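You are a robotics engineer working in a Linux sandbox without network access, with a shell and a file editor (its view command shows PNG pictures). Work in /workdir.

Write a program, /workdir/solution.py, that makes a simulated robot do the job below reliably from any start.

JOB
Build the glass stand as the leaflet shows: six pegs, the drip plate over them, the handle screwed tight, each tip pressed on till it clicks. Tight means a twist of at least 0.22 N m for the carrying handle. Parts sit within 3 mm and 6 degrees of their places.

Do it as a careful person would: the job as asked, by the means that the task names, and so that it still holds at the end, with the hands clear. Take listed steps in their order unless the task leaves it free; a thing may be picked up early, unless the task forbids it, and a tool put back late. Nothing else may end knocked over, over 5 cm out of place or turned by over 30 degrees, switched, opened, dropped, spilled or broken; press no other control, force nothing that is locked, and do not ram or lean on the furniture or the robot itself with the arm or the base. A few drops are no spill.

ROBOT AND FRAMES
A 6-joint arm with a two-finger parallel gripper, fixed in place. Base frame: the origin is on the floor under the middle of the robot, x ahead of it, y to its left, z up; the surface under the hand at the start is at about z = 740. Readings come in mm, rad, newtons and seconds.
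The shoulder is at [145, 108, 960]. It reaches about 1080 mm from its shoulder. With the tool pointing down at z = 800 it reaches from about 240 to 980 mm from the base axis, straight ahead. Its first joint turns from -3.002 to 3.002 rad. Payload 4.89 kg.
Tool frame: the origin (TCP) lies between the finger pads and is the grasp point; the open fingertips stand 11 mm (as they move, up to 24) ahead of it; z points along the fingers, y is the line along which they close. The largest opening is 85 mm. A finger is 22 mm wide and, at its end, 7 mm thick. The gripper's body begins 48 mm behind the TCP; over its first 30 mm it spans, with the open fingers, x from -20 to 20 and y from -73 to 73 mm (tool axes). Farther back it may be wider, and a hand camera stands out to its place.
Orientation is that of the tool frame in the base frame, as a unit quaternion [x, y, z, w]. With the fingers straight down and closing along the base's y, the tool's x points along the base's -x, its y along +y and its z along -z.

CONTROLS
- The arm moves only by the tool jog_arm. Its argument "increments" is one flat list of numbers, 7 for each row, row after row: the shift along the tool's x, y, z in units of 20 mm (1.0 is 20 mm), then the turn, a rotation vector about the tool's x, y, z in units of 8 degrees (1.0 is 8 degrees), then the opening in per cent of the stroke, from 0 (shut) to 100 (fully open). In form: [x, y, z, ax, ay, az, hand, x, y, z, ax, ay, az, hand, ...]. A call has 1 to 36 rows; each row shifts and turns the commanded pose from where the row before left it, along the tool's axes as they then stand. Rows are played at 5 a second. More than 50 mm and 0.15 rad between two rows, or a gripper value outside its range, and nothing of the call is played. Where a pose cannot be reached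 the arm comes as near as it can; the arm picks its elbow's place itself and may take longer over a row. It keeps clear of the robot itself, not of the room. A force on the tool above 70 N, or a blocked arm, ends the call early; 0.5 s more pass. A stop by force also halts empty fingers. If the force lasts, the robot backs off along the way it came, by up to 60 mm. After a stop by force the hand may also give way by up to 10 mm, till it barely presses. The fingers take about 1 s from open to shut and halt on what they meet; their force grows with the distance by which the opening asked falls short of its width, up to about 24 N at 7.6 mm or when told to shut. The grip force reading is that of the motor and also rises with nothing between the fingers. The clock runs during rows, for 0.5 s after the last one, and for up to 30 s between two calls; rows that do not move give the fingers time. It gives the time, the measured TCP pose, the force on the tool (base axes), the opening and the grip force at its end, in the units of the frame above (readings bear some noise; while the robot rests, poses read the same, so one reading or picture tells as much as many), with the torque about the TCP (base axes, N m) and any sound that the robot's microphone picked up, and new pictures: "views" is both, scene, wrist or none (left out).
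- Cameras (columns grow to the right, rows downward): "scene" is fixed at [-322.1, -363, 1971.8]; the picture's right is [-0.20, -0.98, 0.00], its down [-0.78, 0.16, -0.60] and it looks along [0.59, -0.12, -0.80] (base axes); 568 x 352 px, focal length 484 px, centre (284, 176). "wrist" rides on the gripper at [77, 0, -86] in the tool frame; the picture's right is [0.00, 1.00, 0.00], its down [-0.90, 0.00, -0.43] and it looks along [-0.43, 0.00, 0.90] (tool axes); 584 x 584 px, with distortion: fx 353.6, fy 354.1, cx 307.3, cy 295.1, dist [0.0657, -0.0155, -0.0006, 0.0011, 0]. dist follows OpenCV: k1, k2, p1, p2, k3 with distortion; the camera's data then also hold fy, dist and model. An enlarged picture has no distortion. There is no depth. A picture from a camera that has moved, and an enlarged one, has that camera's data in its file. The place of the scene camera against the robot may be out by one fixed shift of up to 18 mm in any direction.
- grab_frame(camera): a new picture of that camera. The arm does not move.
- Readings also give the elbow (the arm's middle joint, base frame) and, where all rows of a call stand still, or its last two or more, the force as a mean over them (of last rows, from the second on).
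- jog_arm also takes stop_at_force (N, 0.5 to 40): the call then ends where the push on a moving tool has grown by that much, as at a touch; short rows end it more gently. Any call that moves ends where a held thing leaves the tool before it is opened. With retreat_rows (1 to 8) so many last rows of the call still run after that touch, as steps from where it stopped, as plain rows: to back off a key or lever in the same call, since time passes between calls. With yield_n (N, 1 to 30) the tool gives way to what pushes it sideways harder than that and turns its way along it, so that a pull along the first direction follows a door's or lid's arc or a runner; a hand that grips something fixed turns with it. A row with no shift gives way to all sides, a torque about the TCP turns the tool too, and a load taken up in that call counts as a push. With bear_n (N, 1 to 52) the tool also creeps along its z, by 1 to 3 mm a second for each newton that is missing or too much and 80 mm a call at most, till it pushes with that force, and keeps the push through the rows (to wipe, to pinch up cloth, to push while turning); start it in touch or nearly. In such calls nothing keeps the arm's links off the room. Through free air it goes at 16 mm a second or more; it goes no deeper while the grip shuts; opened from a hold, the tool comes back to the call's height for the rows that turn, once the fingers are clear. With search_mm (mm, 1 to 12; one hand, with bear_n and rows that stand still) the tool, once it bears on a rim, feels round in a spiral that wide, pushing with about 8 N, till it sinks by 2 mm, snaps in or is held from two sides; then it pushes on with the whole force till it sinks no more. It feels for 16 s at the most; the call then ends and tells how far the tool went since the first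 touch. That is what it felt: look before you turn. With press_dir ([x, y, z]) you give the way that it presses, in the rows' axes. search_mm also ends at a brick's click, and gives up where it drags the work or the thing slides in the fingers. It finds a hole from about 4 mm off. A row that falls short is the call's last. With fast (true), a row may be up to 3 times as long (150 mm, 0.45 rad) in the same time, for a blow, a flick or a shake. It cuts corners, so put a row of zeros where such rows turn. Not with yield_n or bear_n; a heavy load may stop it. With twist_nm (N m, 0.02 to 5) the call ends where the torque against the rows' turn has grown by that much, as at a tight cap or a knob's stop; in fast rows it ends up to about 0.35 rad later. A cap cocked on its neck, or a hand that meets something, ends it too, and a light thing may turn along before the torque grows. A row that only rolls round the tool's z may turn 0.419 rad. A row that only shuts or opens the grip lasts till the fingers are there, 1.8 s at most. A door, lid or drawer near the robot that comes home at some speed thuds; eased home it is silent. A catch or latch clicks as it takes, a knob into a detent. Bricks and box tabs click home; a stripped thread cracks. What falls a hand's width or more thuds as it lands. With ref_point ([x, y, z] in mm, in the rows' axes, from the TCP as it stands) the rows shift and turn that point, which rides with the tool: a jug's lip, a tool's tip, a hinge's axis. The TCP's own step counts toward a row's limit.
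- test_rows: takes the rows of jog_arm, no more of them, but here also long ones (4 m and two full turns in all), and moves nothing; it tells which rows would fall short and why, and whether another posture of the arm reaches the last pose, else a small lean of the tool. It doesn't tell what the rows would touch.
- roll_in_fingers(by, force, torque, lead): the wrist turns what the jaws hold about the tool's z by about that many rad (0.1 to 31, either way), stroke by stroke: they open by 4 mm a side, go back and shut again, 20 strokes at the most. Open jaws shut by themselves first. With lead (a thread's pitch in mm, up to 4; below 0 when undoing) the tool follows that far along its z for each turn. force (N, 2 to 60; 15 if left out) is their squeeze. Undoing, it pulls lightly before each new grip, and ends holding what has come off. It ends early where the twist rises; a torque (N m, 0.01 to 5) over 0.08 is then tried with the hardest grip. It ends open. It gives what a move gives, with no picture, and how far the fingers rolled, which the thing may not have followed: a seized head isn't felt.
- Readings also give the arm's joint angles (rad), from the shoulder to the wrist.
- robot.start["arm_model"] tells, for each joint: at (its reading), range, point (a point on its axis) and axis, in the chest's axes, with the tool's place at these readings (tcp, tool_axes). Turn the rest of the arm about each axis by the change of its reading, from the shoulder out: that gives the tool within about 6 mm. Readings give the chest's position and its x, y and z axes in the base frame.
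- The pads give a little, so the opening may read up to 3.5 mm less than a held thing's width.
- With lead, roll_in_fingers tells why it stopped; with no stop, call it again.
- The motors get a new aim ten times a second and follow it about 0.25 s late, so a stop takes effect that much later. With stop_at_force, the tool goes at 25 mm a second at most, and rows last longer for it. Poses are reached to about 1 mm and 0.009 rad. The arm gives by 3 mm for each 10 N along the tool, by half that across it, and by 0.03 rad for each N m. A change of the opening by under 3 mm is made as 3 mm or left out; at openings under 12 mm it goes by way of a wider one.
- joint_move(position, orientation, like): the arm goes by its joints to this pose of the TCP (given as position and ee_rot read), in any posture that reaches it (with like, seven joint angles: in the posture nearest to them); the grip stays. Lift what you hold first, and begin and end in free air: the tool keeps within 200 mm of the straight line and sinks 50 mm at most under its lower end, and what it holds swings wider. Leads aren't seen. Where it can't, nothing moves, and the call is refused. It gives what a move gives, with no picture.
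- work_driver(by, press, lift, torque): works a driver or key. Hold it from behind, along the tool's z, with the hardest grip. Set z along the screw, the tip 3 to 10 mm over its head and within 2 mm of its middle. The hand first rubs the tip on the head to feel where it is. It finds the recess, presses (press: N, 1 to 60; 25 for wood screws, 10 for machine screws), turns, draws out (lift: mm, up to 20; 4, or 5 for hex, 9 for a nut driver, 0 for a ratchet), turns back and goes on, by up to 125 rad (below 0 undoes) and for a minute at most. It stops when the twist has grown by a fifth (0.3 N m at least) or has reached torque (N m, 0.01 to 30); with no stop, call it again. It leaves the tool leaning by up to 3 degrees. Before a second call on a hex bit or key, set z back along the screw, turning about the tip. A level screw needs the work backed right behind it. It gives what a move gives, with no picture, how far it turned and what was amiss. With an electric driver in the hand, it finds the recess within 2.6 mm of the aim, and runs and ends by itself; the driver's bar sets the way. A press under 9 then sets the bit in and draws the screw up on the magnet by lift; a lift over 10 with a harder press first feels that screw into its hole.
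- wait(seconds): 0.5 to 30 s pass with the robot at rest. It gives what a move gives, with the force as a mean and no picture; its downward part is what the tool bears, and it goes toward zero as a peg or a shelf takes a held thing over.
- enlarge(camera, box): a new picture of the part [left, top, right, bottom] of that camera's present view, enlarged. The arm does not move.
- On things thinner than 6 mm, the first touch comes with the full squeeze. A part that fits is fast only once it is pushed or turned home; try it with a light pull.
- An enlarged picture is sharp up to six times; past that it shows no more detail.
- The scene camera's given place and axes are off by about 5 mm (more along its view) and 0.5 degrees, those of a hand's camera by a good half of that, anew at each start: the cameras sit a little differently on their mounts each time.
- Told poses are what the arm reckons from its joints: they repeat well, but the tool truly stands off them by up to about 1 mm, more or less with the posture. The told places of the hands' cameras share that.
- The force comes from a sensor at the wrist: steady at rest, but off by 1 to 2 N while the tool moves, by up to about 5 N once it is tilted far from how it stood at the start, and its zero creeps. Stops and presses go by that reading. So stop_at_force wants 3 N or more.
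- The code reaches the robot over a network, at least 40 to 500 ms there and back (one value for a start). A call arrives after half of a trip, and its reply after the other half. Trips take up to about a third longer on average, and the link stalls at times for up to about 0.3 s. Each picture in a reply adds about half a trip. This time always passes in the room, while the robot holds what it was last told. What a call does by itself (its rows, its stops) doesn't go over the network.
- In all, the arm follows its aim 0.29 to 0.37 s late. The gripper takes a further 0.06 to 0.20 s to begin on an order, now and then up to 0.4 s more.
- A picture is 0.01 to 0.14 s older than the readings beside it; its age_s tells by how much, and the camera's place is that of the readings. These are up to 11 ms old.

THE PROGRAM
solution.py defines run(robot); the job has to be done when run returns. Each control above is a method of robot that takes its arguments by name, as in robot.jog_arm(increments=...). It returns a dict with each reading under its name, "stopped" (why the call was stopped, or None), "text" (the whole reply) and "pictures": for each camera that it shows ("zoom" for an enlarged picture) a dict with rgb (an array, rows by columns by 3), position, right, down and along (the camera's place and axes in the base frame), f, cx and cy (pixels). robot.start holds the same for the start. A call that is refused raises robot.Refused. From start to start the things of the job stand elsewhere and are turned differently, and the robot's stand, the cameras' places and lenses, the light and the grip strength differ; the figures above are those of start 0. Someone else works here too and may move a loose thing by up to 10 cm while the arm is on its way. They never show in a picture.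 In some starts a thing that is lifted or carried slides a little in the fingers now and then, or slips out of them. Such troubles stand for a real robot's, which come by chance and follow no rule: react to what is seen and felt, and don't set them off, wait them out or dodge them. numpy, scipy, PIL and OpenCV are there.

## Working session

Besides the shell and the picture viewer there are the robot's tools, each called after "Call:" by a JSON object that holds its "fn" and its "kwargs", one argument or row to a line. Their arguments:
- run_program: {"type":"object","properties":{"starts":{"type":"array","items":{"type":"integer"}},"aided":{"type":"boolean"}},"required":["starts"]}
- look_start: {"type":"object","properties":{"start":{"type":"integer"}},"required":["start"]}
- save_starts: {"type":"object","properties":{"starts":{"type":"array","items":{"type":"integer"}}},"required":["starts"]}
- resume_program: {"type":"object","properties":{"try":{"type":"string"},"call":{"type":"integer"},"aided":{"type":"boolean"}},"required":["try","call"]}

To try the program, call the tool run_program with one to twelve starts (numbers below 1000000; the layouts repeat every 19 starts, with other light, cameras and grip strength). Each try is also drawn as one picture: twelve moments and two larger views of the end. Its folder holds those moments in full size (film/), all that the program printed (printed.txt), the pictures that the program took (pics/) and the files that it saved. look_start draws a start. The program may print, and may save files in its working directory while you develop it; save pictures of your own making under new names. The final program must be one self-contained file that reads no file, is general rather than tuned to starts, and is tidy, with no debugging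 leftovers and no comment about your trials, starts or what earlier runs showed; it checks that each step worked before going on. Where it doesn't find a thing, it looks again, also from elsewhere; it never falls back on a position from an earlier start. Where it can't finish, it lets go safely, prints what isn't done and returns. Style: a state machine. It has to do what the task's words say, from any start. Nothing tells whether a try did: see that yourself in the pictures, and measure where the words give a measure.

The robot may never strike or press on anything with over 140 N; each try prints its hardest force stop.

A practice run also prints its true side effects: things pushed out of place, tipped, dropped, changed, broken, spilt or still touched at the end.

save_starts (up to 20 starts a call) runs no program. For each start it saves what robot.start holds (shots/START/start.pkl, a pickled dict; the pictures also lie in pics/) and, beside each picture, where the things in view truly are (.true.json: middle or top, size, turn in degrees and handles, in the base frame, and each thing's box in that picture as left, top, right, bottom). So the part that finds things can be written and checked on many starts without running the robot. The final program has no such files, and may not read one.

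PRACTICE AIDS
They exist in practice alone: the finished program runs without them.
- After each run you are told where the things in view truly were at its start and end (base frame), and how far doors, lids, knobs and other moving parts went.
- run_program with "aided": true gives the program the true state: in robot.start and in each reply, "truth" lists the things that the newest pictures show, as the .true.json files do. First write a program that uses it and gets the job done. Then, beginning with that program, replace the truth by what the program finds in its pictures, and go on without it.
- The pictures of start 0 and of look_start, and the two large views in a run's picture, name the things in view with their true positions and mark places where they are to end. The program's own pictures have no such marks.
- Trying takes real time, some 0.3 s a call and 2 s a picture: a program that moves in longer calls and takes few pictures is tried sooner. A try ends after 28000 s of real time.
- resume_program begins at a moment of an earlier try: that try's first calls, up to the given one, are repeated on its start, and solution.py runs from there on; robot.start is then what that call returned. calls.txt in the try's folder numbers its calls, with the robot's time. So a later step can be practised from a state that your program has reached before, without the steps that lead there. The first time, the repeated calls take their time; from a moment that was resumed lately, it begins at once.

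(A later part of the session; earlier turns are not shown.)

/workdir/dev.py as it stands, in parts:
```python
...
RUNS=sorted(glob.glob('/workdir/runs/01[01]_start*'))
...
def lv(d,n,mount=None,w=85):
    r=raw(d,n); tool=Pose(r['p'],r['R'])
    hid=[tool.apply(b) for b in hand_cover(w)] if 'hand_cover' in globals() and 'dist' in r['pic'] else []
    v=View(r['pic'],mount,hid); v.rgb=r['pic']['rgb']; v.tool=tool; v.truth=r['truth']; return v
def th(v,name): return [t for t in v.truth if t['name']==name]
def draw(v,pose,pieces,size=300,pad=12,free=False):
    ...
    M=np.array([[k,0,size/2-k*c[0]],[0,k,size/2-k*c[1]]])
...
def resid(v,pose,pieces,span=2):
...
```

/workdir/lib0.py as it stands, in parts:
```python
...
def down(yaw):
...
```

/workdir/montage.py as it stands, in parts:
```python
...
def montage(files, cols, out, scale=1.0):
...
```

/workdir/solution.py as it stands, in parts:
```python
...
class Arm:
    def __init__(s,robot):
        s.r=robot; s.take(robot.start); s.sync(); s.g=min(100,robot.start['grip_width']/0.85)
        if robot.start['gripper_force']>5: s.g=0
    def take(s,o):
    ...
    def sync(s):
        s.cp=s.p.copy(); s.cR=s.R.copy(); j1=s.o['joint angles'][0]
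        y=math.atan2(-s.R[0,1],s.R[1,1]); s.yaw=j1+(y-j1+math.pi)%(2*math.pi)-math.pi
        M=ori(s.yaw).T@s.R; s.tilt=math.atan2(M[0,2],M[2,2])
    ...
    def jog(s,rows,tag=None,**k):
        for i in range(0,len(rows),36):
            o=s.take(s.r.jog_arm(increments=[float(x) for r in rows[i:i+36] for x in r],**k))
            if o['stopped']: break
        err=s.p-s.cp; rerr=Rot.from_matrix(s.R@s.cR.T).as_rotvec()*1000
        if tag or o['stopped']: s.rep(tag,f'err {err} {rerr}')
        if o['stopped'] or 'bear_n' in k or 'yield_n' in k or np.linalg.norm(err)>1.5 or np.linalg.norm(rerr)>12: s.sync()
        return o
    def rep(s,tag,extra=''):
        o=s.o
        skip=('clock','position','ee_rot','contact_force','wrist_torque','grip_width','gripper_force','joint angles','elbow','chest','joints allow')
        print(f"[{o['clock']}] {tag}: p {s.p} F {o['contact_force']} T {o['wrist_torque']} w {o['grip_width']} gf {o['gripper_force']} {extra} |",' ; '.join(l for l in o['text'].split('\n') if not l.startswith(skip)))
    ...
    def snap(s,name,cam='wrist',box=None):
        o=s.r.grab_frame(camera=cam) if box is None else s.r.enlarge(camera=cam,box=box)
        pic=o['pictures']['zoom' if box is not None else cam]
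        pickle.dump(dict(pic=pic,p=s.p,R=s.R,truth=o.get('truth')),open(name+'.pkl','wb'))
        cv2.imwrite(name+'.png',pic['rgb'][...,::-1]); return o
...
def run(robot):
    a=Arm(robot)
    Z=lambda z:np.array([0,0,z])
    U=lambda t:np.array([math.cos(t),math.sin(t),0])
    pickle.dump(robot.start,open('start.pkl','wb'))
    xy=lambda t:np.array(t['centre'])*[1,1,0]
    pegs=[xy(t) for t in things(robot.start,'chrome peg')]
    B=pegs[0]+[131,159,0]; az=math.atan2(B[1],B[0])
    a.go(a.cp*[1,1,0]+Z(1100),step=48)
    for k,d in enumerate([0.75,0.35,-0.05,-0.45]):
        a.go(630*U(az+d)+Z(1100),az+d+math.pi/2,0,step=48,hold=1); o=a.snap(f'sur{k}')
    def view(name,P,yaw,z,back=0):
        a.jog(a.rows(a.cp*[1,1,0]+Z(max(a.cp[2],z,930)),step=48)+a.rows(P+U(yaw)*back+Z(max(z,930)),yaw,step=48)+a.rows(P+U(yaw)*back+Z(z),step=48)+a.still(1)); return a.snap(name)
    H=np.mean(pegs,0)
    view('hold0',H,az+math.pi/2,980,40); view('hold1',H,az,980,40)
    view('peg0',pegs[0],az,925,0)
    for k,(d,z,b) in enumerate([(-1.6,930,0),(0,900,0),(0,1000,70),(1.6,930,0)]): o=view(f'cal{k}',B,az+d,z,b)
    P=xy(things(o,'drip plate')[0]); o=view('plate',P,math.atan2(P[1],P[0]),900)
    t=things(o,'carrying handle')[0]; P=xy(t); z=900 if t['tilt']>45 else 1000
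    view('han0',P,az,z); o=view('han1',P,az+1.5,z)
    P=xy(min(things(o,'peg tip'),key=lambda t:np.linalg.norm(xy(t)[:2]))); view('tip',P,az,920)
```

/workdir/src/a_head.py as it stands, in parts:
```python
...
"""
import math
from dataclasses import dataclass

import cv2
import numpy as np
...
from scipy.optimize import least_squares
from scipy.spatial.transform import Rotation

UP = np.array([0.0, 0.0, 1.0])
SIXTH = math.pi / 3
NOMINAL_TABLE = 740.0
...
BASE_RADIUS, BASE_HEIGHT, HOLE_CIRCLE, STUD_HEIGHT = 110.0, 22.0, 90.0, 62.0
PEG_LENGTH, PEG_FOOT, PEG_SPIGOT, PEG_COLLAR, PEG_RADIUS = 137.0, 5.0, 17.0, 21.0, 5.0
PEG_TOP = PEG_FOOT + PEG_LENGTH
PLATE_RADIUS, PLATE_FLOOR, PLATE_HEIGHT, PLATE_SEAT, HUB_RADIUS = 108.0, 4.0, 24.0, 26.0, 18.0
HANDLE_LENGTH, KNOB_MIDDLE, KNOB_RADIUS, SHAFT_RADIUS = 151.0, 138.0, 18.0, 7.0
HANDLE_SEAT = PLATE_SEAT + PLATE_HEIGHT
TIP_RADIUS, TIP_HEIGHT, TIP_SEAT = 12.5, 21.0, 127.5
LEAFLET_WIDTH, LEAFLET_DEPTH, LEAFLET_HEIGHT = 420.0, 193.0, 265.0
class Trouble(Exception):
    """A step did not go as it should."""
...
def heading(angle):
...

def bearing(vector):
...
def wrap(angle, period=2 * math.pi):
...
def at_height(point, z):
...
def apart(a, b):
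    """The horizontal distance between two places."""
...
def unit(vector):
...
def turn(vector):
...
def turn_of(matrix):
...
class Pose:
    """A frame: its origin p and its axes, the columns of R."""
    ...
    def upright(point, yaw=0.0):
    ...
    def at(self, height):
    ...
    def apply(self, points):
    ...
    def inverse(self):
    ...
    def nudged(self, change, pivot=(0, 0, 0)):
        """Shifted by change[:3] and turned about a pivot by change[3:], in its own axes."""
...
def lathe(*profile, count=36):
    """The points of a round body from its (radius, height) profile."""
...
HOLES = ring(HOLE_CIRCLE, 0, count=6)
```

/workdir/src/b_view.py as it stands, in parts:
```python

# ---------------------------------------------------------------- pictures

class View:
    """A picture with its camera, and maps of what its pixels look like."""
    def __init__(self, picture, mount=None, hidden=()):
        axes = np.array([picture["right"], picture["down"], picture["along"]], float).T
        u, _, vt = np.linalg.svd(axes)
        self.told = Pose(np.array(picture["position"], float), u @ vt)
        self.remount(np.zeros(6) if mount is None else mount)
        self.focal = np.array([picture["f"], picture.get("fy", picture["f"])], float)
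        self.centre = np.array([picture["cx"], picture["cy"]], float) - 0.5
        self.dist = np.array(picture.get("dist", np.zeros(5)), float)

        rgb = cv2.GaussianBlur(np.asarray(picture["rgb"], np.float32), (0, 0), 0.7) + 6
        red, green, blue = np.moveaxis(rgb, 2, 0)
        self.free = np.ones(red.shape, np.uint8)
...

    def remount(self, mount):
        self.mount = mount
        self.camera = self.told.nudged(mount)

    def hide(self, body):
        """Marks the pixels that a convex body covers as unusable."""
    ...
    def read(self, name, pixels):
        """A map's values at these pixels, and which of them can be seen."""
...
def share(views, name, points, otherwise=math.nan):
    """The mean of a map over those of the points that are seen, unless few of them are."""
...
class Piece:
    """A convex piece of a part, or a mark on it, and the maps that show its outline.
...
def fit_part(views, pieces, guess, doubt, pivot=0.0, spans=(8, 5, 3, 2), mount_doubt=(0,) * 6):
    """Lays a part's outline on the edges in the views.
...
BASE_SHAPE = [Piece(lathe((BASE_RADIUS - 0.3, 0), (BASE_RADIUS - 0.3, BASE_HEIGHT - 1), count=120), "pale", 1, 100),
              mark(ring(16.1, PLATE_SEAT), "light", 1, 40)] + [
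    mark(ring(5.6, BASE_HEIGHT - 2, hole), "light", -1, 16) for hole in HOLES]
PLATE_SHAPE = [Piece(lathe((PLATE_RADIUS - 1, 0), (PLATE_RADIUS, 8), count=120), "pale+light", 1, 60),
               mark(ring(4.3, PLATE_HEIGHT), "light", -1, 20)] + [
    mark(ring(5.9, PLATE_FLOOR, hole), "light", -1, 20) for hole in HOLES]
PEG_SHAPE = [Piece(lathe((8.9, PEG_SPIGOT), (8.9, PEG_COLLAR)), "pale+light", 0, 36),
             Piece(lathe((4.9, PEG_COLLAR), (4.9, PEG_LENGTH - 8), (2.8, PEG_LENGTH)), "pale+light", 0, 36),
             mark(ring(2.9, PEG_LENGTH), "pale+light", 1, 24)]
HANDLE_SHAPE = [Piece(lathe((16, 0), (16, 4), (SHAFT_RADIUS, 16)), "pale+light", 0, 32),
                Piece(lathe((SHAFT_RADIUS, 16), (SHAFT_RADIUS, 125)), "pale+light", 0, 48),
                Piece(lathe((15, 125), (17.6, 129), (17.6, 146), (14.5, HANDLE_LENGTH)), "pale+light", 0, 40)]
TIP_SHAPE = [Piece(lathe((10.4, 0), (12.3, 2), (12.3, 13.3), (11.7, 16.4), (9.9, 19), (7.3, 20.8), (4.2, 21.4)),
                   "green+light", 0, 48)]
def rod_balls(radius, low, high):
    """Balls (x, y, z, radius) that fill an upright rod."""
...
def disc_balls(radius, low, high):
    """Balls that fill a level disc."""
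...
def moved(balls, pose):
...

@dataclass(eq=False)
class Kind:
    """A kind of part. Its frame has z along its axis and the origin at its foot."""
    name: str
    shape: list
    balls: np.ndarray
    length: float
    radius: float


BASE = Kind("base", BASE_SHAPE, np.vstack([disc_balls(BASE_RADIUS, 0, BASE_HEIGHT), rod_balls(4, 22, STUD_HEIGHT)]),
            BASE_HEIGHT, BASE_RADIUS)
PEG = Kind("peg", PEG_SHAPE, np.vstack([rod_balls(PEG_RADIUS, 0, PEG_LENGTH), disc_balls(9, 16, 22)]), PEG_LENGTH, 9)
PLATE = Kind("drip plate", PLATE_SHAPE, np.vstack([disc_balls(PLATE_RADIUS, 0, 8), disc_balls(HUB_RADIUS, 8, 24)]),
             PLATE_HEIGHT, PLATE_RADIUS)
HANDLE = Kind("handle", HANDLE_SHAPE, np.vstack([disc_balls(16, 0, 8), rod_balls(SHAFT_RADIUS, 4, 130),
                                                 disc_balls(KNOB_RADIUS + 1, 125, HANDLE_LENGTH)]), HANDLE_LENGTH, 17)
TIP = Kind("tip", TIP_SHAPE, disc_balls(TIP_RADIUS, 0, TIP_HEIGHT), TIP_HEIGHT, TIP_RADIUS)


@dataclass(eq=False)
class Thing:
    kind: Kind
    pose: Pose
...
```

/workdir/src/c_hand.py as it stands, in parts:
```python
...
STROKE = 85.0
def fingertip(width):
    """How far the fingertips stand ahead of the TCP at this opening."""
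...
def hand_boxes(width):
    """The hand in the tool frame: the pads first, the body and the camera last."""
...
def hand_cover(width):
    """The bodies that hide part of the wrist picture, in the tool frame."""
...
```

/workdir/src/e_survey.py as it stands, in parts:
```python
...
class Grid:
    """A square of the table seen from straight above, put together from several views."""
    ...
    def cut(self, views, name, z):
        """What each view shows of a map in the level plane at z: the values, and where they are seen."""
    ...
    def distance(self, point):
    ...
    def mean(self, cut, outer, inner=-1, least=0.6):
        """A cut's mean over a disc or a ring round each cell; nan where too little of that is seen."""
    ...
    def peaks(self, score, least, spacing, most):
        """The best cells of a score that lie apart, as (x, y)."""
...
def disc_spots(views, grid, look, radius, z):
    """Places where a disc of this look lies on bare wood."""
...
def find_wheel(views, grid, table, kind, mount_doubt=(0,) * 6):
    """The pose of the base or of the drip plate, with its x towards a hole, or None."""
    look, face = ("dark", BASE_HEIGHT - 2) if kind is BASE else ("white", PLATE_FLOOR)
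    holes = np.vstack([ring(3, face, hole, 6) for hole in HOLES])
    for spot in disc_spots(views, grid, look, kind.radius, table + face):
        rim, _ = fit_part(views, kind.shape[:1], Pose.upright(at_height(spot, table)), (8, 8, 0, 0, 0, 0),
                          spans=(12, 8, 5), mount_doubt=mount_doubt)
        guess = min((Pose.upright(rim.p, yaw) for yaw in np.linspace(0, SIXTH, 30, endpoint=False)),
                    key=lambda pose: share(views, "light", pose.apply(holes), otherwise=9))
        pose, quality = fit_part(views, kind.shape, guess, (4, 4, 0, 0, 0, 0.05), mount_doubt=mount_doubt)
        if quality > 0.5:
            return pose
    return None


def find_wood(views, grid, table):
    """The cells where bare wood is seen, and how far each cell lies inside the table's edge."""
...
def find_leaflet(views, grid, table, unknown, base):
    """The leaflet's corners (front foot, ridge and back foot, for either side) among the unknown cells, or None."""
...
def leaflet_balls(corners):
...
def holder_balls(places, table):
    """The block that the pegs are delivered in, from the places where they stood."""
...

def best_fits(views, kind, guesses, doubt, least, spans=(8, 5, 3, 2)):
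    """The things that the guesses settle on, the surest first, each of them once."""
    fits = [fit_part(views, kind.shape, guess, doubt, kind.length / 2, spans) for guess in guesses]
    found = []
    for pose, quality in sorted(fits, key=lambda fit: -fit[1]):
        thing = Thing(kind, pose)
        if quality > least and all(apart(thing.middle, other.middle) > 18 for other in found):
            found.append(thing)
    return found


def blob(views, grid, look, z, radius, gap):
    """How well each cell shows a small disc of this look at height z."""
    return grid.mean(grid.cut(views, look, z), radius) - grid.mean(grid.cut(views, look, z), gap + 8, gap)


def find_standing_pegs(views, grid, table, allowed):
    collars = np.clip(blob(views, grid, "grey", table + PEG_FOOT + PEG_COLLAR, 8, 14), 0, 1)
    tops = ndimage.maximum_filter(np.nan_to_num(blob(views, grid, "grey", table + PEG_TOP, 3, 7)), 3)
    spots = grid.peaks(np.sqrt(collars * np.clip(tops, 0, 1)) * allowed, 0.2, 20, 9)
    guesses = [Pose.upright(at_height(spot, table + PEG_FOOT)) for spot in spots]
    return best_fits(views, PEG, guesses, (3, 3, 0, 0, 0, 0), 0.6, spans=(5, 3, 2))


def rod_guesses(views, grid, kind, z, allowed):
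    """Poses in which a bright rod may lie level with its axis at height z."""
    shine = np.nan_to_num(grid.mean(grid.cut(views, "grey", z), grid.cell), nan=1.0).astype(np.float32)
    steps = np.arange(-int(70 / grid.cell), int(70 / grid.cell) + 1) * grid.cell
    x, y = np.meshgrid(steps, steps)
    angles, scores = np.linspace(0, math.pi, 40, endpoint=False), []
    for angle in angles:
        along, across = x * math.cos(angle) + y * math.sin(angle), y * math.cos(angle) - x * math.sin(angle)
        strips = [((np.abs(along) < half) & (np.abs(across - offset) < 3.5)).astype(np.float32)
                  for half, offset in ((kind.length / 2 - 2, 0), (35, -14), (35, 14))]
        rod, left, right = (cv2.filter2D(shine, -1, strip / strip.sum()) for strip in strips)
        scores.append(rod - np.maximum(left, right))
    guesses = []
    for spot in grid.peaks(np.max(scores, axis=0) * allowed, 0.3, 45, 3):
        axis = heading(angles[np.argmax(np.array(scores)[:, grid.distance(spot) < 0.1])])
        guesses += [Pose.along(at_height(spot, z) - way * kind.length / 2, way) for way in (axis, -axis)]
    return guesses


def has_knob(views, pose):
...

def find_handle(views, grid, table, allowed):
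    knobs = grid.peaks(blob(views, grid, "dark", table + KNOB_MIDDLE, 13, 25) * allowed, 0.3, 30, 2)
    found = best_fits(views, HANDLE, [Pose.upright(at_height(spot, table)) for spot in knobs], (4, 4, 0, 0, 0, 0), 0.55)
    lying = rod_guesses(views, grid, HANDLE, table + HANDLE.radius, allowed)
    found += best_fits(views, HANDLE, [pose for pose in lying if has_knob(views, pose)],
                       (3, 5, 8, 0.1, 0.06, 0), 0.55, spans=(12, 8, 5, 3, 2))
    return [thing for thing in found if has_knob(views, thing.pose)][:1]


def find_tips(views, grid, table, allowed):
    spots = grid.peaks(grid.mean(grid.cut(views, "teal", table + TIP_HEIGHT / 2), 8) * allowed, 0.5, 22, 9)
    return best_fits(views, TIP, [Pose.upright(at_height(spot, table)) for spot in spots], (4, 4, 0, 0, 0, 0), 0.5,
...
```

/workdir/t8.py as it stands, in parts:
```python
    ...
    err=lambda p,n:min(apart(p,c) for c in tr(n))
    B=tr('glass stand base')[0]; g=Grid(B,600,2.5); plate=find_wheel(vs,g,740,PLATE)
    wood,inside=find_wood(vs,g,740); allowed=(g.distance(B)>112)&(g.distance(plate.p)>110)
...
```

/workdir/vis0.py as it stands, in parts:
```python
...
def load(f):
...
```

View /workdir/m1.png

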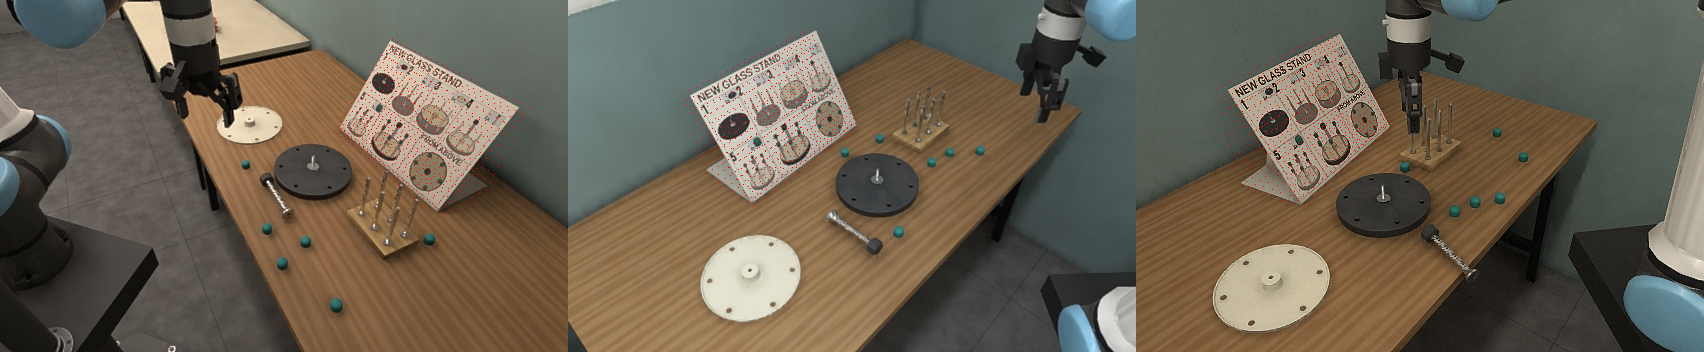

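```bash
cd /workdir && cat > t9.py <<'E'
from dev import *
ims=[]
M=pickle.load(open('mounts.pkl','rb'))
for d in RUNS:
    vs=[lv(d,n,M[d]) for n in ['han0','han1']]; c=np.array(th(vs[0],'carrying handle')[0]['centre'])
    g=Grid(c,160,2.5); hs=find_handle(vs,g,740,g.distance(c)<100)
    if not hs: print(d,'none'); continue
    p=hs[0].pose; R=[resid(v,p,HANDLE_SHAPE) for v in vs]
    print(d[-3:],p.at(75.5)-c,round(math.degrees(p.lean),1),np.array([np.median(np.concatenate([r[k] for r in R])) for k in range(len(HANDLE_SHAPE))]), fit_part(vs,HANDLE_SHAPE,p,(1,1,1,.01,.01,0),75,(2,))[1])
    if d in (RUNS[0],RUNS[4],RUNS[10]):
        for v in vs: ims+= [draw(v,p,HANDLE_SHAPE[:1],pad=8),draw(v,p,HANDLE_SHAPE[-1:],pad=8)]
montage(ims,4,'m1.png')
E
python3 t9.py
```

```text
/workdir/runs/010_start100 none
101 [-0.11 -0.12  1.02] 91.0 [-0.23 -1.03  0.18] 0.6218905472636815
102 [-0.77 -0.01  2.16] 83.5 [ 0.07 -1.05 -0.04] 0.6368159203980099
/workdir/runs/010_start103 none
/workdir/runs/010_start104 none
t95 [0.   0.03 0.96] 90.8 [-0.07 -1.05  0.02] 0.572139303482587
/workdir/runs/010_start96 none
t97 [-0.39  1.71  2.06] 84.5 [ 0.07 -1.03  0.06] 0.6336633663366337
t98 [-0.66  0.19  1.04] 89.0 [-0.05 -0.64 -0.15] 0.7524752475247525
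/workdir/runs/010_start99 none
107 [-0.44  0.04  0.45] 89.4 [ 0.11 -0.61  0.34] 0.6368159203980099
/workdir/runs/011_start108 none
109 [-0.62 -0.59  1.87] 89.1 [ 0.17 -1.13  0.04] 0.5870646766169154
113 [ 0.75  1.02 -1.68] 90.7 [ 0.05 -0.62  0.72] 0.5778894472361809
```

View /workdir/m1.png

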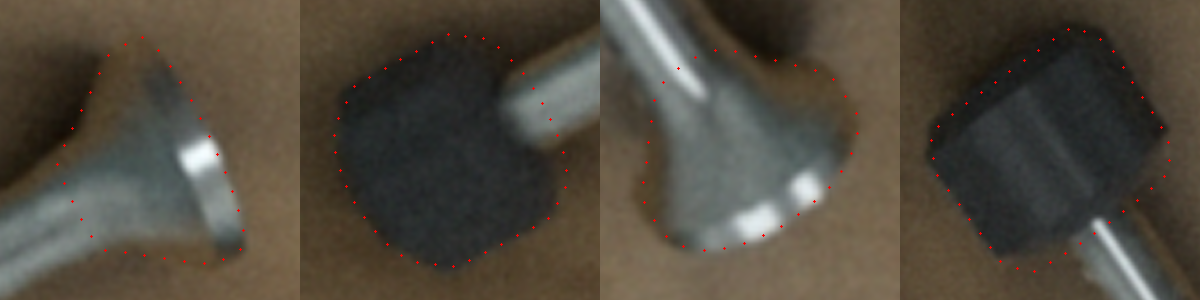

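```bash
cd /workdir && cat > t9.py <<'E'
from dev import *
ims=[]
M=pickle.load(open('mounts.pkl','rb'))
D=[]
for d in RUNS:
    vs=[lv(d,n,M[d]) for n in ['han0','han1']]; t=th(vs[0],'carrying handle')[0]; c=np.array(t['centre'])
    g=Grid(c,160,2.5)
    G=[p for p in rod_guesses(vs,g,HANDLE,757,g.distance(c)<30) if has_knob(vs,p)] if t['tilt']>45 else [Pose.upright(at_height(c,740))]
    p,q=fit_part(vs,HANDLE_SHAPE,G[0],(3,5,8,.1,.06,0),75,(12,8,5,3,2)); D.append((vs,p,c,t['tilt']))
F="pale+light"
def shape(k0=127,k1=151,kr=17.6,kc=1.5,sr=6.2,fh=4,cone=None,fr=16):
    S=[Piece(lathe((fr,0),(fr,fh),*([cone] if cone else [])),F,0,32),Piece(lathe((sr,22),(sr,k0)),F,0,40),Piece(lathe((kr-kc,k0),(kr,k0+kc),(kr,k1-kc),(kr-kc,k1)),F,0,48)]
    return S
for kw in [{},dict(k0=126),dict(k0=125),dict(k0=128),dict(k1=152),dict(kr=17.2),dict(kr=18),dict(kc=3),dict(kc=.5),dict(sr=5.7),dict(sr=6.7),dict(cone=(7,14)),dict(fh=3),dict(fh=5),dict(fr=15.5)]:
    S=shape(**kw); E=[];R=[]
    for vs,p0,c,tl in D:
        p,q=fit_part(vs,S,p0,(3,3,3,.05,.05,0),75,(4,3,2)); e=p.at(75.5)-c; E.append([e@p.axis,e[2],math.degrees(p.lean)-tl,q]); r=[resid(v,p,S) for v in vs]; R.append([np.sqrt(np.mean(np.concatenate([x[k] for x in r])**2)) for k in range(3)])
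    print(kw,np.mean(E,0),np.std(E,0),np.mean(R,0))
E
python3 t9.py
```

```text
{} [-0.69 -0.22  0.44  0.65] [0.83 1.03 0.8  0.07] [0.85 0.97 0.78]
{'k0': 126} [-0.67 -0.19  0.42  0.63] [0.82 1.06 1.03 0.08] [0.85 0.99 0.82]
{'k0': 125} [-0.69 -0.17  0.46  0.63] [0.83 0.9  0.91 0.07] [0.85 1.02 0.83]
{'k0': 128} [-0.7  -0.25  0.5   0.67] [0.82 0.98 0.86 0.07] [0.84 1.   0.71]
{'k1': 152} [-0.91 -0.89  0.26  0.65] [0.93 1.18 1.3  0.08] [0.87 0.98 0.81]
{'kr': 17.2} [-0.57  0.2   0.3   0.63] [0.95 0.95 0.99 0.07] [0.86 0.99 0.86]
{'kr': 18} [-0.81 -0.72  0.41  0.67] [0.76 0.9  0.83 0.07] [0.85 0.97 0.74]
{'kc': 3} [-0.49  0.61  0.17  0.67] [0.99 1.11 0.64 0.09] [0.85 1.01 0.66]
{'kc': 0.5} [-0.77 -0.55  0.46  0.63] [0.83 1.18 1.05 0.08] [0.85 0.97 0.85]
{'sr': 5.7} [-0.7  -0.04  0.44  0.67] [0.82 0.96 0.85 0.07] [0.89 0.84 0.79]
{'sr': 6.7} [-0.7  -0.31  0.42  0.64] [0.83 1.1  0.81 0.09] [0.82 1.   0.78]
{'cone': (7, 14)} [-0.7  -0.15  0.36  0.66] [0.83 0.86 0.87 0.08] [0.82 0.98 0.77]
{'fh': 3} [-0.68 -0.14  0.54  0.64] [0.82 0.92 0.96 0.08] [0.9  0.97 0.78]
{'fh': 5} [-0.72 -0.06  0.16  0.64] [0.88 1.07 1.   0.08] [0.87 0.98 0.78]
{'fr': 15.5} [-0.73  0.05  0.63  0.65] [0.82 0.95 0.92 0.08] [0.86 0.98 0.78]
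```

```bash
cd /workdir && python3 - <<'E'
s=open('src/b_view.py').read()
a=s.index('HANDLE_SHAPE = '); b=s.index('TIP_SHAPE = ')
s=s[:a]+'''HANDLE_SHAPE = [Piece(lathe((16, 0), (16, 4), (SHAFT_RADIUS, 14)), "pale+light", 0, 32),
                Piece(lathe((5.8, 20), (5.8, 128)), "pale+light", 0, 40),
                Piece(lathe((15.5, 128), (KNOB_RADIUS, 130.5), (KNOB_RADIUS, 148.5), (15.5, HANDLE_LENGTH)),
                      "pale+light", 0, 48)]
'''+s[b:]
open('src/b_view.py','w').write(s)

s=open('src/e_survey.py').read()
a=s.index('def best_fits'); b=s.index('def blob')
s=s[:a]+'''def fit_resting(views, kind, guess, spans=(8, 5, 3, 2)):
    """Fits a part that stands or lies at the guess's height."""
    doubt = (4, 4, 0, 0, 0, 0.05 * (kind is PLATE)) if guess.lean < 0.5 else (3, 5, 8, 0.1, 0.06, 0)
    return fit_part(views, kind.shape, guess, doubt, kind.length / 2, spans)


def best_fits(views, kind, guesses, spans=(8, 5, 3, 2)):
    """The things that the guesses settle on, the surest first, each of them once."""
    found = []
    for pose, quality in sorted((fit_resting(views, kind, guess, spans) for guess in guesses), key=lambda fit: -fit[1]):
        thing = Thing(kind, pose)
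        if quality > kind.least_fit and all(apart(thing.middle, other.middle) > 18 for other in found):
            found.append(thing)
    return found


'''+s[b:]
s=s.replace("* allowed, 0.2, 20, 9)","* allowed, 0.3, 20, 10)").replace("best_fits(views, PEG, guesses, (3, 3, 0, 0, 0, 0), 0.6, spans=(5, 3, 2))","best_fits(views, PEG, guesses, spans=(5, 3, 2))")
a=s.index('def find_handle')
s=s[:a]+'''def find_handle(views, grid, table, allowed):
    knobs = grid.peaks(blob(views, grid, "dark", table + KNOB_MIDDLE, 13, 25) * allowed, 0.3, 30, 3)
    guesses = [Pose.upright(at_height(spot, table)) for spot in knobs]
    guesses += rod_guesses(views, grid, HANDLE, table + HANDLE.radius, allowed)
    return best_fits(views, HANDLE, [pose for pose in guesses if has_knob(views, pose)], spans=(12, 8, 5, 3, 2))[:1]


def find_tips(views, grid, table, allowed):
    spots = grid.peaks(grid.mean(grid.cut(views, "teal", table + TIP_HEIGHT / 2), 8) * allowed, 0.5, 22, 9)
    return best_fits(views, TIP, [Pose.upright(at_height(spot, table)) for spot in spots], spans=(5, 3, 2))
'''
s=s.replace("0.3, 45, 3):","0.3, 45, 5):")
open('src/e_survey.py','w').write(s)

s=open('src/b_view.py').read()
a=s.index('@dataclass(eq=False)\nclass Kind'); b=s.index('@dataclass(eq=False)\nclass Thing')
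s=s[:a]+'''@dataclass(eq=False)
class Kind:
    """A kind of part. Its frame has z along its axis and the origin at its foot."""
    name: str
    length: float
    radius: float
    shape: list
    least_fit: float
    balls: np.ndarray


BASE = Kind("base", BASE_HEIGHT, BASE_RADIUS, BASE_SHAPE, 0.5,
            np.vstack([disc_balls(BASE_RADIUS, 0, BASE_HEIGHT), rod_balls(4, BASE_HEIGHT, STUD_HEIGHT)]))
PEG = Kind("peg", PEG_LENGTH, 9, PEG_SHAPE, 0.52,
           np.vstack([rod_balls(PEG_RADIUS, 0, PEG_LENGTH), disc_balls(9, PEG_SPIGOT - 1, PEG_COLLAR + 1)]))
PLATE = Kind("drip plate", PLATE_HEIGHT, PLATE_RADIUS, PLATE_SHAPE, 0.5,
             np.vstack([disc_balls(PLATE_RADIUS, 0, 8), disc_balls(HUB_RADIUS, 8, PLATE_HEIGHT)]))
HANDLE = Kind("handle", HANDLE_LENGTH, 17, HANDLE_SHAPE, 0.4,
              np.vstack([disc_balls(16, 0, 8), rod_balls(SHAFT_RADIUS, 4, 130), disc_balls(19, 127, HANDLE_LENGTH)]))
TIP = Kind("tip", TIP_HEIGHT, TIP_RADIUS, TIP_SHAPE, 0.5, disc_balls(TIP_RADIUS, 0, TIP_HEIGHT))


'''+s[b:]
open('src/b_view.py','w').write(s)
s=open('src/a_head.py').read()
s=s.replace("from dataclasses import dataclass\n","from dataclasses import dataclass\nfrom enum import Enum\n").replace("from scipy.spatial.transform","from scipy.spatial.distance import cdist\nfrom scipy.spatial.transform")
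open('src/a_head.py','w').write(s)
E
cat >> src/c_hand.py <<'E'


@dataclass
class Stance:
    """A pose of the tool with the jaws closing level: fingers down, turned by yaw, tilted about the jaws' line.

    The hand's camera looks towards yaw. Yaw is not wrapped, so it also tells how far the wrist is wound.
    """
    p: np.ndarray
    yaw: float
    tilt: float = 0.0

    @property
    def pose(self):
        cy, sy, ct, st = math.cos(self.yaw), math.sin(self.yaw), math.cos(self.tilt), math.sin(self.tilt)
        return Pose(self.p, np.array([[-cy * ct, -sy, -cy * st], [-sy * ct, cy, -sy * st], [st, 0, -ct]]))

    def raised(self, by):
        return Stance(self.p + UP * by, self.yaw, self.tilt)

    def at_height(self, z):
        return self.raised(z - self.p[2])

    def line_to(self, goal, length, angle, eased=False):
        """The stances on the way to the goal, at most a length and an angle apart."""
        spin, swing = goal.yaw - self.yaw, goal.tilt - self.tilt
        count = max(np.linalg.norm(goal.p - self.p) / length, math.hypot(spin, swing) / angle)
        parts = np.linspace(0, 1, 1 + max(1, math.ceil(count * (1.5 if eased else 1))))[1:]
        if eased:
            parts = parts * parts * (3 - 2 * parts)
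        return [Stance(self.p + (goal.p - self.p) * t, self.yaw + spin * t, self.tilt + swing * t) for t in parts]


class Linkage:
    """The arm's joints and links, to tell what it reaches and where its wrist then is."""

    def __init__(self, start, stance):
        model = start["arm_model"]
        chest = Pose(np.array(start["chest position"], float), np.array(start["chest axes"], float).T)
        used = np.linalg.norm(model["axis"], axis=1) > 0.5
        self.rest, self.limits = np.array(model["at"])[used], np.array(model["range"])[used]
        self.points = chest.apply(np.array(model["point"])[used])
        self.axes = np.array([unit(chest.R @ axis) for axis in np.array(model["axis"])[used]])
        self.tool = chest @ Pose(np.array(model["tcp"], float), np.array(model["tool_axes"], float).T)
        self.stance = stance

    def forward(self, angles):
        spin, shift = np.tile(np.eye(3), (len(angles), 1, 1)), np.zeros((len(angles), 3))
        points, axes = [], []
        for point, axis, change in zip(self.points, self.axes, (angles - self.rest).T):
            points.append(spin @ point + shift)
            axes.append(spin @ axis)
            spin = spin @ turn(np.outer(change, axis))
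            shift = points[-1] - spin @ point
        return np.stack(points, 1), np.stack(axes, 1), spin @ self.tool.p + shift, spin @ self.tool.R

    def solve(self, stances):
        """Which of the stances are in reach, and for each the middles of balls along the forearm and the wrist."""
        places, frames = np.array([s.p for s in stances]), np.array([s.pose.R for s in stances])
        swing = np.array([wrap(bearing(s.p) - bearing(self.stance.p)) for s in stances])
        angles = np.tile(self.rest, (len(stances), 1))
        angles[:, 0] += swing
        angles[:, 5] += swing - np.array([s.yaw - self.stance.yaw for s in stances])
        for _ in range(14):
            points, axes, tcp, tool = self.forward(angles)
            miss = np.hstack([(places - tcp) / 300, turn_of(frames @ tool.transpose(0, 2, 1))])
            rates = np.concatenate([np.cross(axes, tcp[:, None] - points) / 300, axes], 2)
            step = np.linalg.solve(rates @ rates.transpose(0, 2, 1) + 1e-3 * np.eye(6), rates @ miss[..., None])[..., 0]
            angles += step / np.maximum(1, np.abs(step).max(1, keepdims=True) / 0.35)
        free = (angles > self.limits[:, 0] + 0.1) & (angles < self.limits[:, 1] - 0.1)
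        wrist = points[:, 5] + axes[:, 5] * ((points[:, 4] - points[:, 5]) * axes[:, 5]).sum(1, keepdims=True)
        chain = [points[:, 2], points[:, 3], points[:, 4], wrist, points[:, 5] - 35 * tool[:, :, 2]]
        links = np.concatenate([np.linspace(a, b, count, axis=1) for a, b, count in zip(chain, chain[1:], (8, 4, 4, 3))], 1)
        return free.all(1) & (np.abs(miss).max(1) < 0.005), links


class Arm:
    """The robot's controls, in stances."""

    def __init__(self, robot):
        self.robot = robot
        self.mount = np.zeros(6)
        self.take(robot.start)
        self.opening = min(self.width, STROKE)
        self.resume()
        self.linkage = Linkage(robot.start, self.stance)

    def take(self, reply):
        self.reply = reply
        self.tool = Pose(np.array(reply["position"], float), Rotation.from_quat(reply["ee_rot"]).as_matrix())
        self.width = reply["grip_width"]

    def resume(self):
        """Goes on from where the tool is, wherever it was sent."""
        frame, joints = self.tool.R, self.reply["joint angles"]
        wound = joints[0] - joints[-1]
        self.aim = self.tool
        self.stance = Stance(self.tool.p, wound + wrap(math.atan2(-frame[0, 1], frame[1, 1]) - wound),
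                             math.atan2(frame[2, 0], -frame[2, 2]))

    def increments(self, stances):
        rows, last = [], self.aim
        for stance in stances:
            step, last = last.inverse() @ stance.pose, stance.pose
            rows += [*step.p / 20, *turn_of(step.R) / math.radians(8), 100 * self.opening / STROKE]
        return [float(number) for number in rows]

    def play(self, stances, **options):
        """Plays a row for each stance. Returns why that was stopped, if it was."""
        for first in range(0, len(stances), 36):
            batch = stances[first:first + 36]
            self.take(self.robot.jog_arm(increments=self.increments(batch), **options))
            self.stance, self.aim = batch[-1], batch[-1].pose
            if self.reply["stopped"]:
                self.resume()
                return self.reply["stopped"]
        return None

    def can_follow(self, goals):
        stances = [s for a, b in zip([self.stance] + goals, goals) for s in a.line_to(b, 160, 0.6)]
        return "would fall short" not in self.robot.test_rows(increments=self.increments(stances[:36]))["text"][:20]

    def move(self, *goals, pace=1.0):
        """Goes through free air, coming to rest at each goal."""
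        stances = [stance for start, goal in zip((self.stance, *goals), goals)
                   for stance in start.line_to(goal, 44 * pace, 0.135, eased=True) + [goal]]
        stopped = self.play(stances)
        lag = self.aim.inverse() @ self.tool
        if stopped or np.linalg.norm(lag.p) > 8:
            self.resume()
            raise Trouble(f"the arm did not get where it was sent ({stopped or 'out of reach'})")
        self.aim = self.aim.nudged(0.3 * np.concatenate([lag.p, turn_of(lag.R)]))

    def settle(self, goal, point):
        """Goes to a stance, and corrects it till a point of the tool's frame is right above where it should be."""
        self.move(goal, pace=0.6)
        for _ in range(2):
            miss = at_height(goal.pose.apply(point) - self.tool.apply(point), 0)
            if np.linalg.norm(miss) > 0.45:
                self.play([Stance(self.stance.p + miss, goal.yaw, goal.tilt)] * 2)

    def feel(self, z, force=5, step=4):
        """Lowers the TCP to this height, or till it meets something. Returns whether it did."""
        return bool(self.play(self.stance.line_to(self.stance.at_height(z), step, 1), stop_at_force=force))

    def bear(self, force, rows=4, **options):
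        """Pushes straight down."""
        self.play([self.stance] * rows, bear_n=force, press_dir=[float(x) for x in -UP @ self.aim.R], **options)

    def set_opening(self, opening):
        self.opening = opening
        self.play([self.stance] * 2)

    def look(self, camera="wrist"):
        picture = self.robot.grab_frame(camera=camera)["pictures"][camera]
        if camera == "scene":
            return View(picture)
        return View(picture, self.mount, [self.tool.apply(body) for body in hand_cover(self.width)])
E
cat > src/f_plan.py <<'E'


# ---------------------------------------------------------------- what is where, and how to get round it

class Bench:
    """What is known of the table and of how far the stand is built."""

    def __init__(self):
        self.table = NOMINAL_TABLE
        self.base = None
        self.leaflet = None
        self.peg_places = []
        self.loose = []
        self.free_spots = np.zeros((0, 2))
        self.fitted = {PEG: set(), PLATE: set(), HANDLE: set(), TIP: set()}

    @staticmethod
    def places(kind):
        return range(6 if kind in (PEG, TIP) else 1)

    def seat(self, kind, place):
        """The pose of a part in the finished stand."""
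        height = {PEG: PEG_FOOT, PLATE: PLATE_SEAT, HANDLE: HANDLE_SEAT, TIP: TIP_SEAT}[kind]
        return self.base @ Pose.upright(UP * height + (HOLES[place] if kind in (PEG, TIP) else 0))

    def vacant(self, kind):
        return [place for place in self.places(kind) if place not in self.fitted[kind]]

    def obstacles(self, without=None, built=()):
        """Balls that fill everything on the table but one thing; the kinds in built count as fitted."""
        things = [thing for thing in self.loose if thing is not without and (thing.kind is TIP or thing.kind not in built)]
        if self.base is not None:
            things.append(Thing(BASE, self.base))
            things += [Thing(kind, self.seat(kind, place)) for kind, done in self.fitted.items()
                       for place in (self.places(kind) if kind in built else done)]
        balls = [np.zeros((0, 4))] + [thing.balls for thing in things]
        if self.leaflet is not None:
            balls.append(leaflet_balls(self.leaflet))
        if self.peg_places:
            balls.append(holder_balls(self.peg_places, self.table))
        return np.vstack(balls)

    def travel_floor(self):
        """The height that the hand and its load keep over: above all loose things, even if they were moved."""
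        standing = any(thing.kind is HANDLE and thing.upright for thing in self.loose)
        return self.table + (HANDLE_LENGTH if standing else 2 * KNOB_RADIUS)

    def inspect(self, views):
        """Tells from the views which parts are in the stand."""
        def shows(look, kind, place, *profile):
            return share(views, look, self.seat(kind, place).apply(lathe(*profile, count=12))) > 0.5

        def has_peg(place):
            seat = self.seat(PEG, place)
            pose, quality = fit_part(views, PEG.shape, seat, (1, 1, 0, 0.01, 0.01, 0), spans=(4, 3, 2))
            return quality > 0.45 and apart(pose.p, seat.p) < 2.5

        covered = shows("white", PLATE, 0, (45, PLATE_FLOOR), (65, PLATE_FLOOR))
        self.fitted[PLATE] = {0} if covered else set()
        if not covered:
            self.fitted[PEG] = set(filter(has_peg, range(6)))
        self.fitted[HANDLE] = {0} if covered and has_knob(views, self.seat(HANDLE, 0)) else set()
        self.fitted[TIP] = {place for place in range(6) if shows("teal", TIP, place, (5, 14))}

    def chart(self, views):
        """Finds the leaflet, the loose parts and the free places on the table."""
        grid = Grid(self.base.p, 620, 2.5)
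        wood, inside = find_wood(views, grid, self.table)
        allowed = (inside > 0) & (grid.distance(self.base.p) > BASE_RADIUS + 2)
        self.loose = []
        plate = find_wheel(views, grid, self.table, PLATE) if self.vacant(PLATE) else None
        if plate is not None:
            self.loose.append(Thing(PLATE, plate))
            allowed &= grid.distance(plate.p) > PLATE_RADIUS + 2
        leaflet = find_leaflet(views, grid, self.table, allowed & ~wood, self.base.p)
        self.leaflet = self.leaflet if leaflet is None else leaflet
        for view in views:
            if self.leaflet is not None:
                view.hide(self.leaflet.reshape(-1, 3))
            for place in self.fitted[TIP]:
                view.hide(self.seat(TIP, place).apply(lathe((TIP_RADIUS + 3, -3), (TIP_RADIUS + 3, TIP_HEIGHT + 3))))
        if self.vacant(PEG):
            pegs = find_standing_pegs(views, grid, self.table, allowed)
            self.loose += pegs
            self.peg_places += [peg.pose.p for peg in pegs if all(apart(peg.pose.p, p) > 10 for p in self.peg_places)]
        if self.vacant(HANDLE):
            self.loose += find_handle(views, grid, self.table, allowed)
        self.loose += find_tips(views, grid, self.table, allowed)
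        roomy = (ndimage.distance_transform_edt(wood) * grid.cell > 45) & (inside > 90)
        roomy[np.arange(len(roomy)) % 12 > 0] = roomy[:, np.arange(len(roomy)) % 12 > 0] = False
        self.free_spots = grid.places(roomy)

    def missing(self):
        """The kinds of which fewer parts were found than the stand still needs."""
        return [kind for kind in self.fitted
                if sum(thing.kind is kind for thing in self.loose) < len(self.vacant(kind))]


def ball_gap(some, others):
    if not len(some) or not len(others):
        return math.inf
    return float((cdist(some[:, :3], others[:, :3]) - some[:, 3:] - others[:, 3]).min())


def hand_gap(tool, boxes, balls):
    near = balls[np.linalg.norm(balls[:, :3] - tool.at(-60), axis=1) < 175]
    local = tool.inverse().apply(near[:, :3])
    outside = np.linalg.norm(np.maximum(np.abs(local[:, None] - boxes[:, 0]) - boxes[:, 1], 0), axis=2)
    return float((outside - near[:, 3:]).min(initial=math.inf))


def lowest(tool, boxes):
    return float((tool.apply(boxes[:, 0])[:, 2] - boxes[:, 1] @ np.abs(tool.R[2])).min())


class Planner:
    """Picks stances and routes that keep the hand, the wrist and the load clear."""
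    LINK_RADIUS = 52

    def __init__(self, linkage, bench):
        self.linkage, self.bench = linkage, bench

    def arm_gaps(self, stances, balls):
        reached, links = self.linkage.solve(stances)
        tall = balls[balls[:, 2] > links[..., 2].min() - 100]
        gaps = [ball_gap(np.column_stack([middles, np.full(len(middles), self.LINK_RADIUS)]), tall) for middles in links]
        gaps = np.minimum(gaps, links[..., 2].min(1) - self.LINK_RADIUS - self.bench.table)
        return np.where(reached, gaps, -math.inf)

    def rank(self, options, width, balls, yaw=None):
        """Of (stance, drawback) pairs, the stances that the hand can come straight down to, the best first."""
        if not options:
            return []
        boxes, scored = hand_boxes(width), []
        for (stance, drawback), gap in zip(options, self.arm_gaps([stance for stance, _ in options], balls)):
            gap = min(gap, 16, lowest(stance.pose, boxes[4:]) - self.bench.table)
            for lift in range(0, 200, 20):
                if gap > 2:
                    gap = min(gap, hand_gap(stance.raised(lift).pose, boxes, balls))
            if gap > 2:
                scored.append((gap - drawback - (0 if yaw is None else 1.5 * abs(stance.yaw - yaw)), stance))
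        return [stance for _, stance in sorted(scored, key=lambda entry: -entry[0])]

    def route(self, start, goal, width, load):
        """The lowest way up, across and down to the goal that is clear, or None. The load is in the tool frame."""
        boxes, balls, floor = hand_boxes(width), self.bench.obstacles(), self.bench.travel_floor()

        def clear(tool):
            carried = moved(load, tool)
            bottom = min(lowest(tool, boxes), (carried[:, 2] - carried[:, 3]).min(initial=math.inf))
            high = balls[balls[:, 2] + balls[:, 3] > bottom - 13]
            return bottom > floor + 12 and min(hand_gap(tool, boxes, high), ball_gap(carried, high)) > 12

        for z in np.arange(max(start.p[2], goal.p[2]), self.bench.table + 520, 15):
            first, last = start.at_height(z), goal.at_height(z)
            line = [first] + first.line_to(last, 15, 0.12)
            if all(clear(stance.pose) for stance in line) and self.arm_gaps(line, balls).min() > 10:
                return [first, last, goal]
        return None


def yaws_at(place, step=math.pi / 12, first=0.0):
    """Yaws a step apart, over all that the wrist may be wound to above a place."""
    middle = first + step * round((bearing(place) - first) / step)
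    return [middle + step * k for k in range(-math.ceil(3.6 / step), 1 + math.ceil(3.6 / step))]


@dataclass
class Grip:
    """How a part is taken: where on its axis, how deep on the pads, and with what widths of the jaws."""
    height: float
    depth: float
    width: float
    opening: float
    hover: float

    def stance(self, pose, yaw, tilt, floor):
        """The stance for this grip, raised as far as the fingertips need to stay above the floor."""
        stance = Stance(pose.at(self.height) - self.depth * Stance(UP, yaw, tilt).pose.axis, yaw, tilt)
        return stance.raised(max(0.0, floor + 2.5 - lowest(stance.pose, hand_boxes(self.width)[:2])))


UPRIGHT_GRIPS = {PEG: Grip(123, 0, 10, 28, 45), PLATE: Grip(15, 15, 36, 60, 130),
                 HANDLE: Grip(KNOB_MIDDLE, 7, 36, 60, 55), TIP: Grip(9, 18, 25, 44, 50)}


def grasps(thing, table):
    """The ways to take a thing, as (grip, stance, drawback)."""
    kind, pose = thing.kind, thing.pose
    if kind is PLATE:
        grip = UPRIGHT_GRIPS[kind]
        return [(grip, grip.stance(pose, yaw, 0, pose.p[2] + PLATE_FLOOR), 0)
                for yaw in yaws_at(pose.p, SIXTH, bearing(pose.R[:, 0]) + SIXTH / 2)]
    if thing.upright:
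        grip = UPRIGHT_GRIPS[kind]
        return [(grip, grip.stance(pose, yaw, tilt, pose.p[2]), 25 * abs(tilt))
                for tilt in ((0, 0.2, -0.2, 0.4, -0.4) if kind is TIP else (0,)) for yaw in yaws_at(pose.p)]
    ways = []
    for height in (85, 72, 98, 110, 60):
        grip = Grip(height, 14, 14, 38, 110)
        for side in (1, -1):
            for slant in (0.52, 0.35, 0.7, 0):
                drawback = abs(height - 90) / 8 + 10 * abs(slant - 0.55) + 4 * (side < 0) + 30 * (slant == 0)
                ways += [(grip, grip.stance(pose, yaw, side * slant, table), drawback)
                         for yaw in yaws_at(pose.p, 2 * math.pi, bearing(side * pose.axis))]
    return ways


def placing(hold, foot, yaw, tilt=None):
    """The stance that puts a held part's foot at a place, upright unless a tilt is given."""
    if tilt is None:
        tilt = math.atan2(hold.axis[0], -hold.axis[2])
    return Stance(foot - Stance(UP, yaw, tilt).pose.R @ hold.p, yaw, tilt)
E
cat > src/g_job.py <<'E'


# ---------------------------------------------------------------- the job

class State(Enum):
    LOCATE = "locate"
    CALIBRATE = "calibrate"
    SURVEY = "survey"
    CHOOSE = "choose"
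    FETCH = "fetch"
    SET_DOWN = "set_down"
    SET_PEG = "set_peg"
    SET_PLATE = "set_plate"
    SET_HANDLE = "set_handle"
    TIGHTEN = "tighten"
    PRESS_TIP = "press_tip"
    RECOVER = "recover"
    LEAVE = "leave"
    END = "end"


STEPS = {PEG: State.SET_PEG, PLATE: State.SET_PLATE, HANDLE: State.SET_HANDLE, TIP: State.PRESS_TIP}
OVERVIEW = 360.0
TIGHT_ENOUGH, TIGHT_AIM = 0.3, 0.42
MOST_TROUBLES = 14


class Job:
    """The state machine. Each state is a method that returns the next state or raises Trouble."""

    def __init__(self, robot):
        self.arm = Arm(robot)
        self.bench = Bench()
        self.planner = Planner(self.arm.linkage, self.bench)
        self.calibrated = False
        self.surveyed_for = None
        self.target = None
        self.aside = False
        self.held = self.hold = self.grip = self.taken_at = None
        self.tight = False
        self.troubles = 0

    def run(self):
        state = State.LOCATE
        while state is not State.END:
            try:
                state = getattr(self, state.value)()
            except (Trouble, self.arm.robot.Refused) as trouble:
                print(f"{state.value}: {trouble}")
                self.troubles += 1
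                if state is State.LEAVE:
                    state = State.END
                else:
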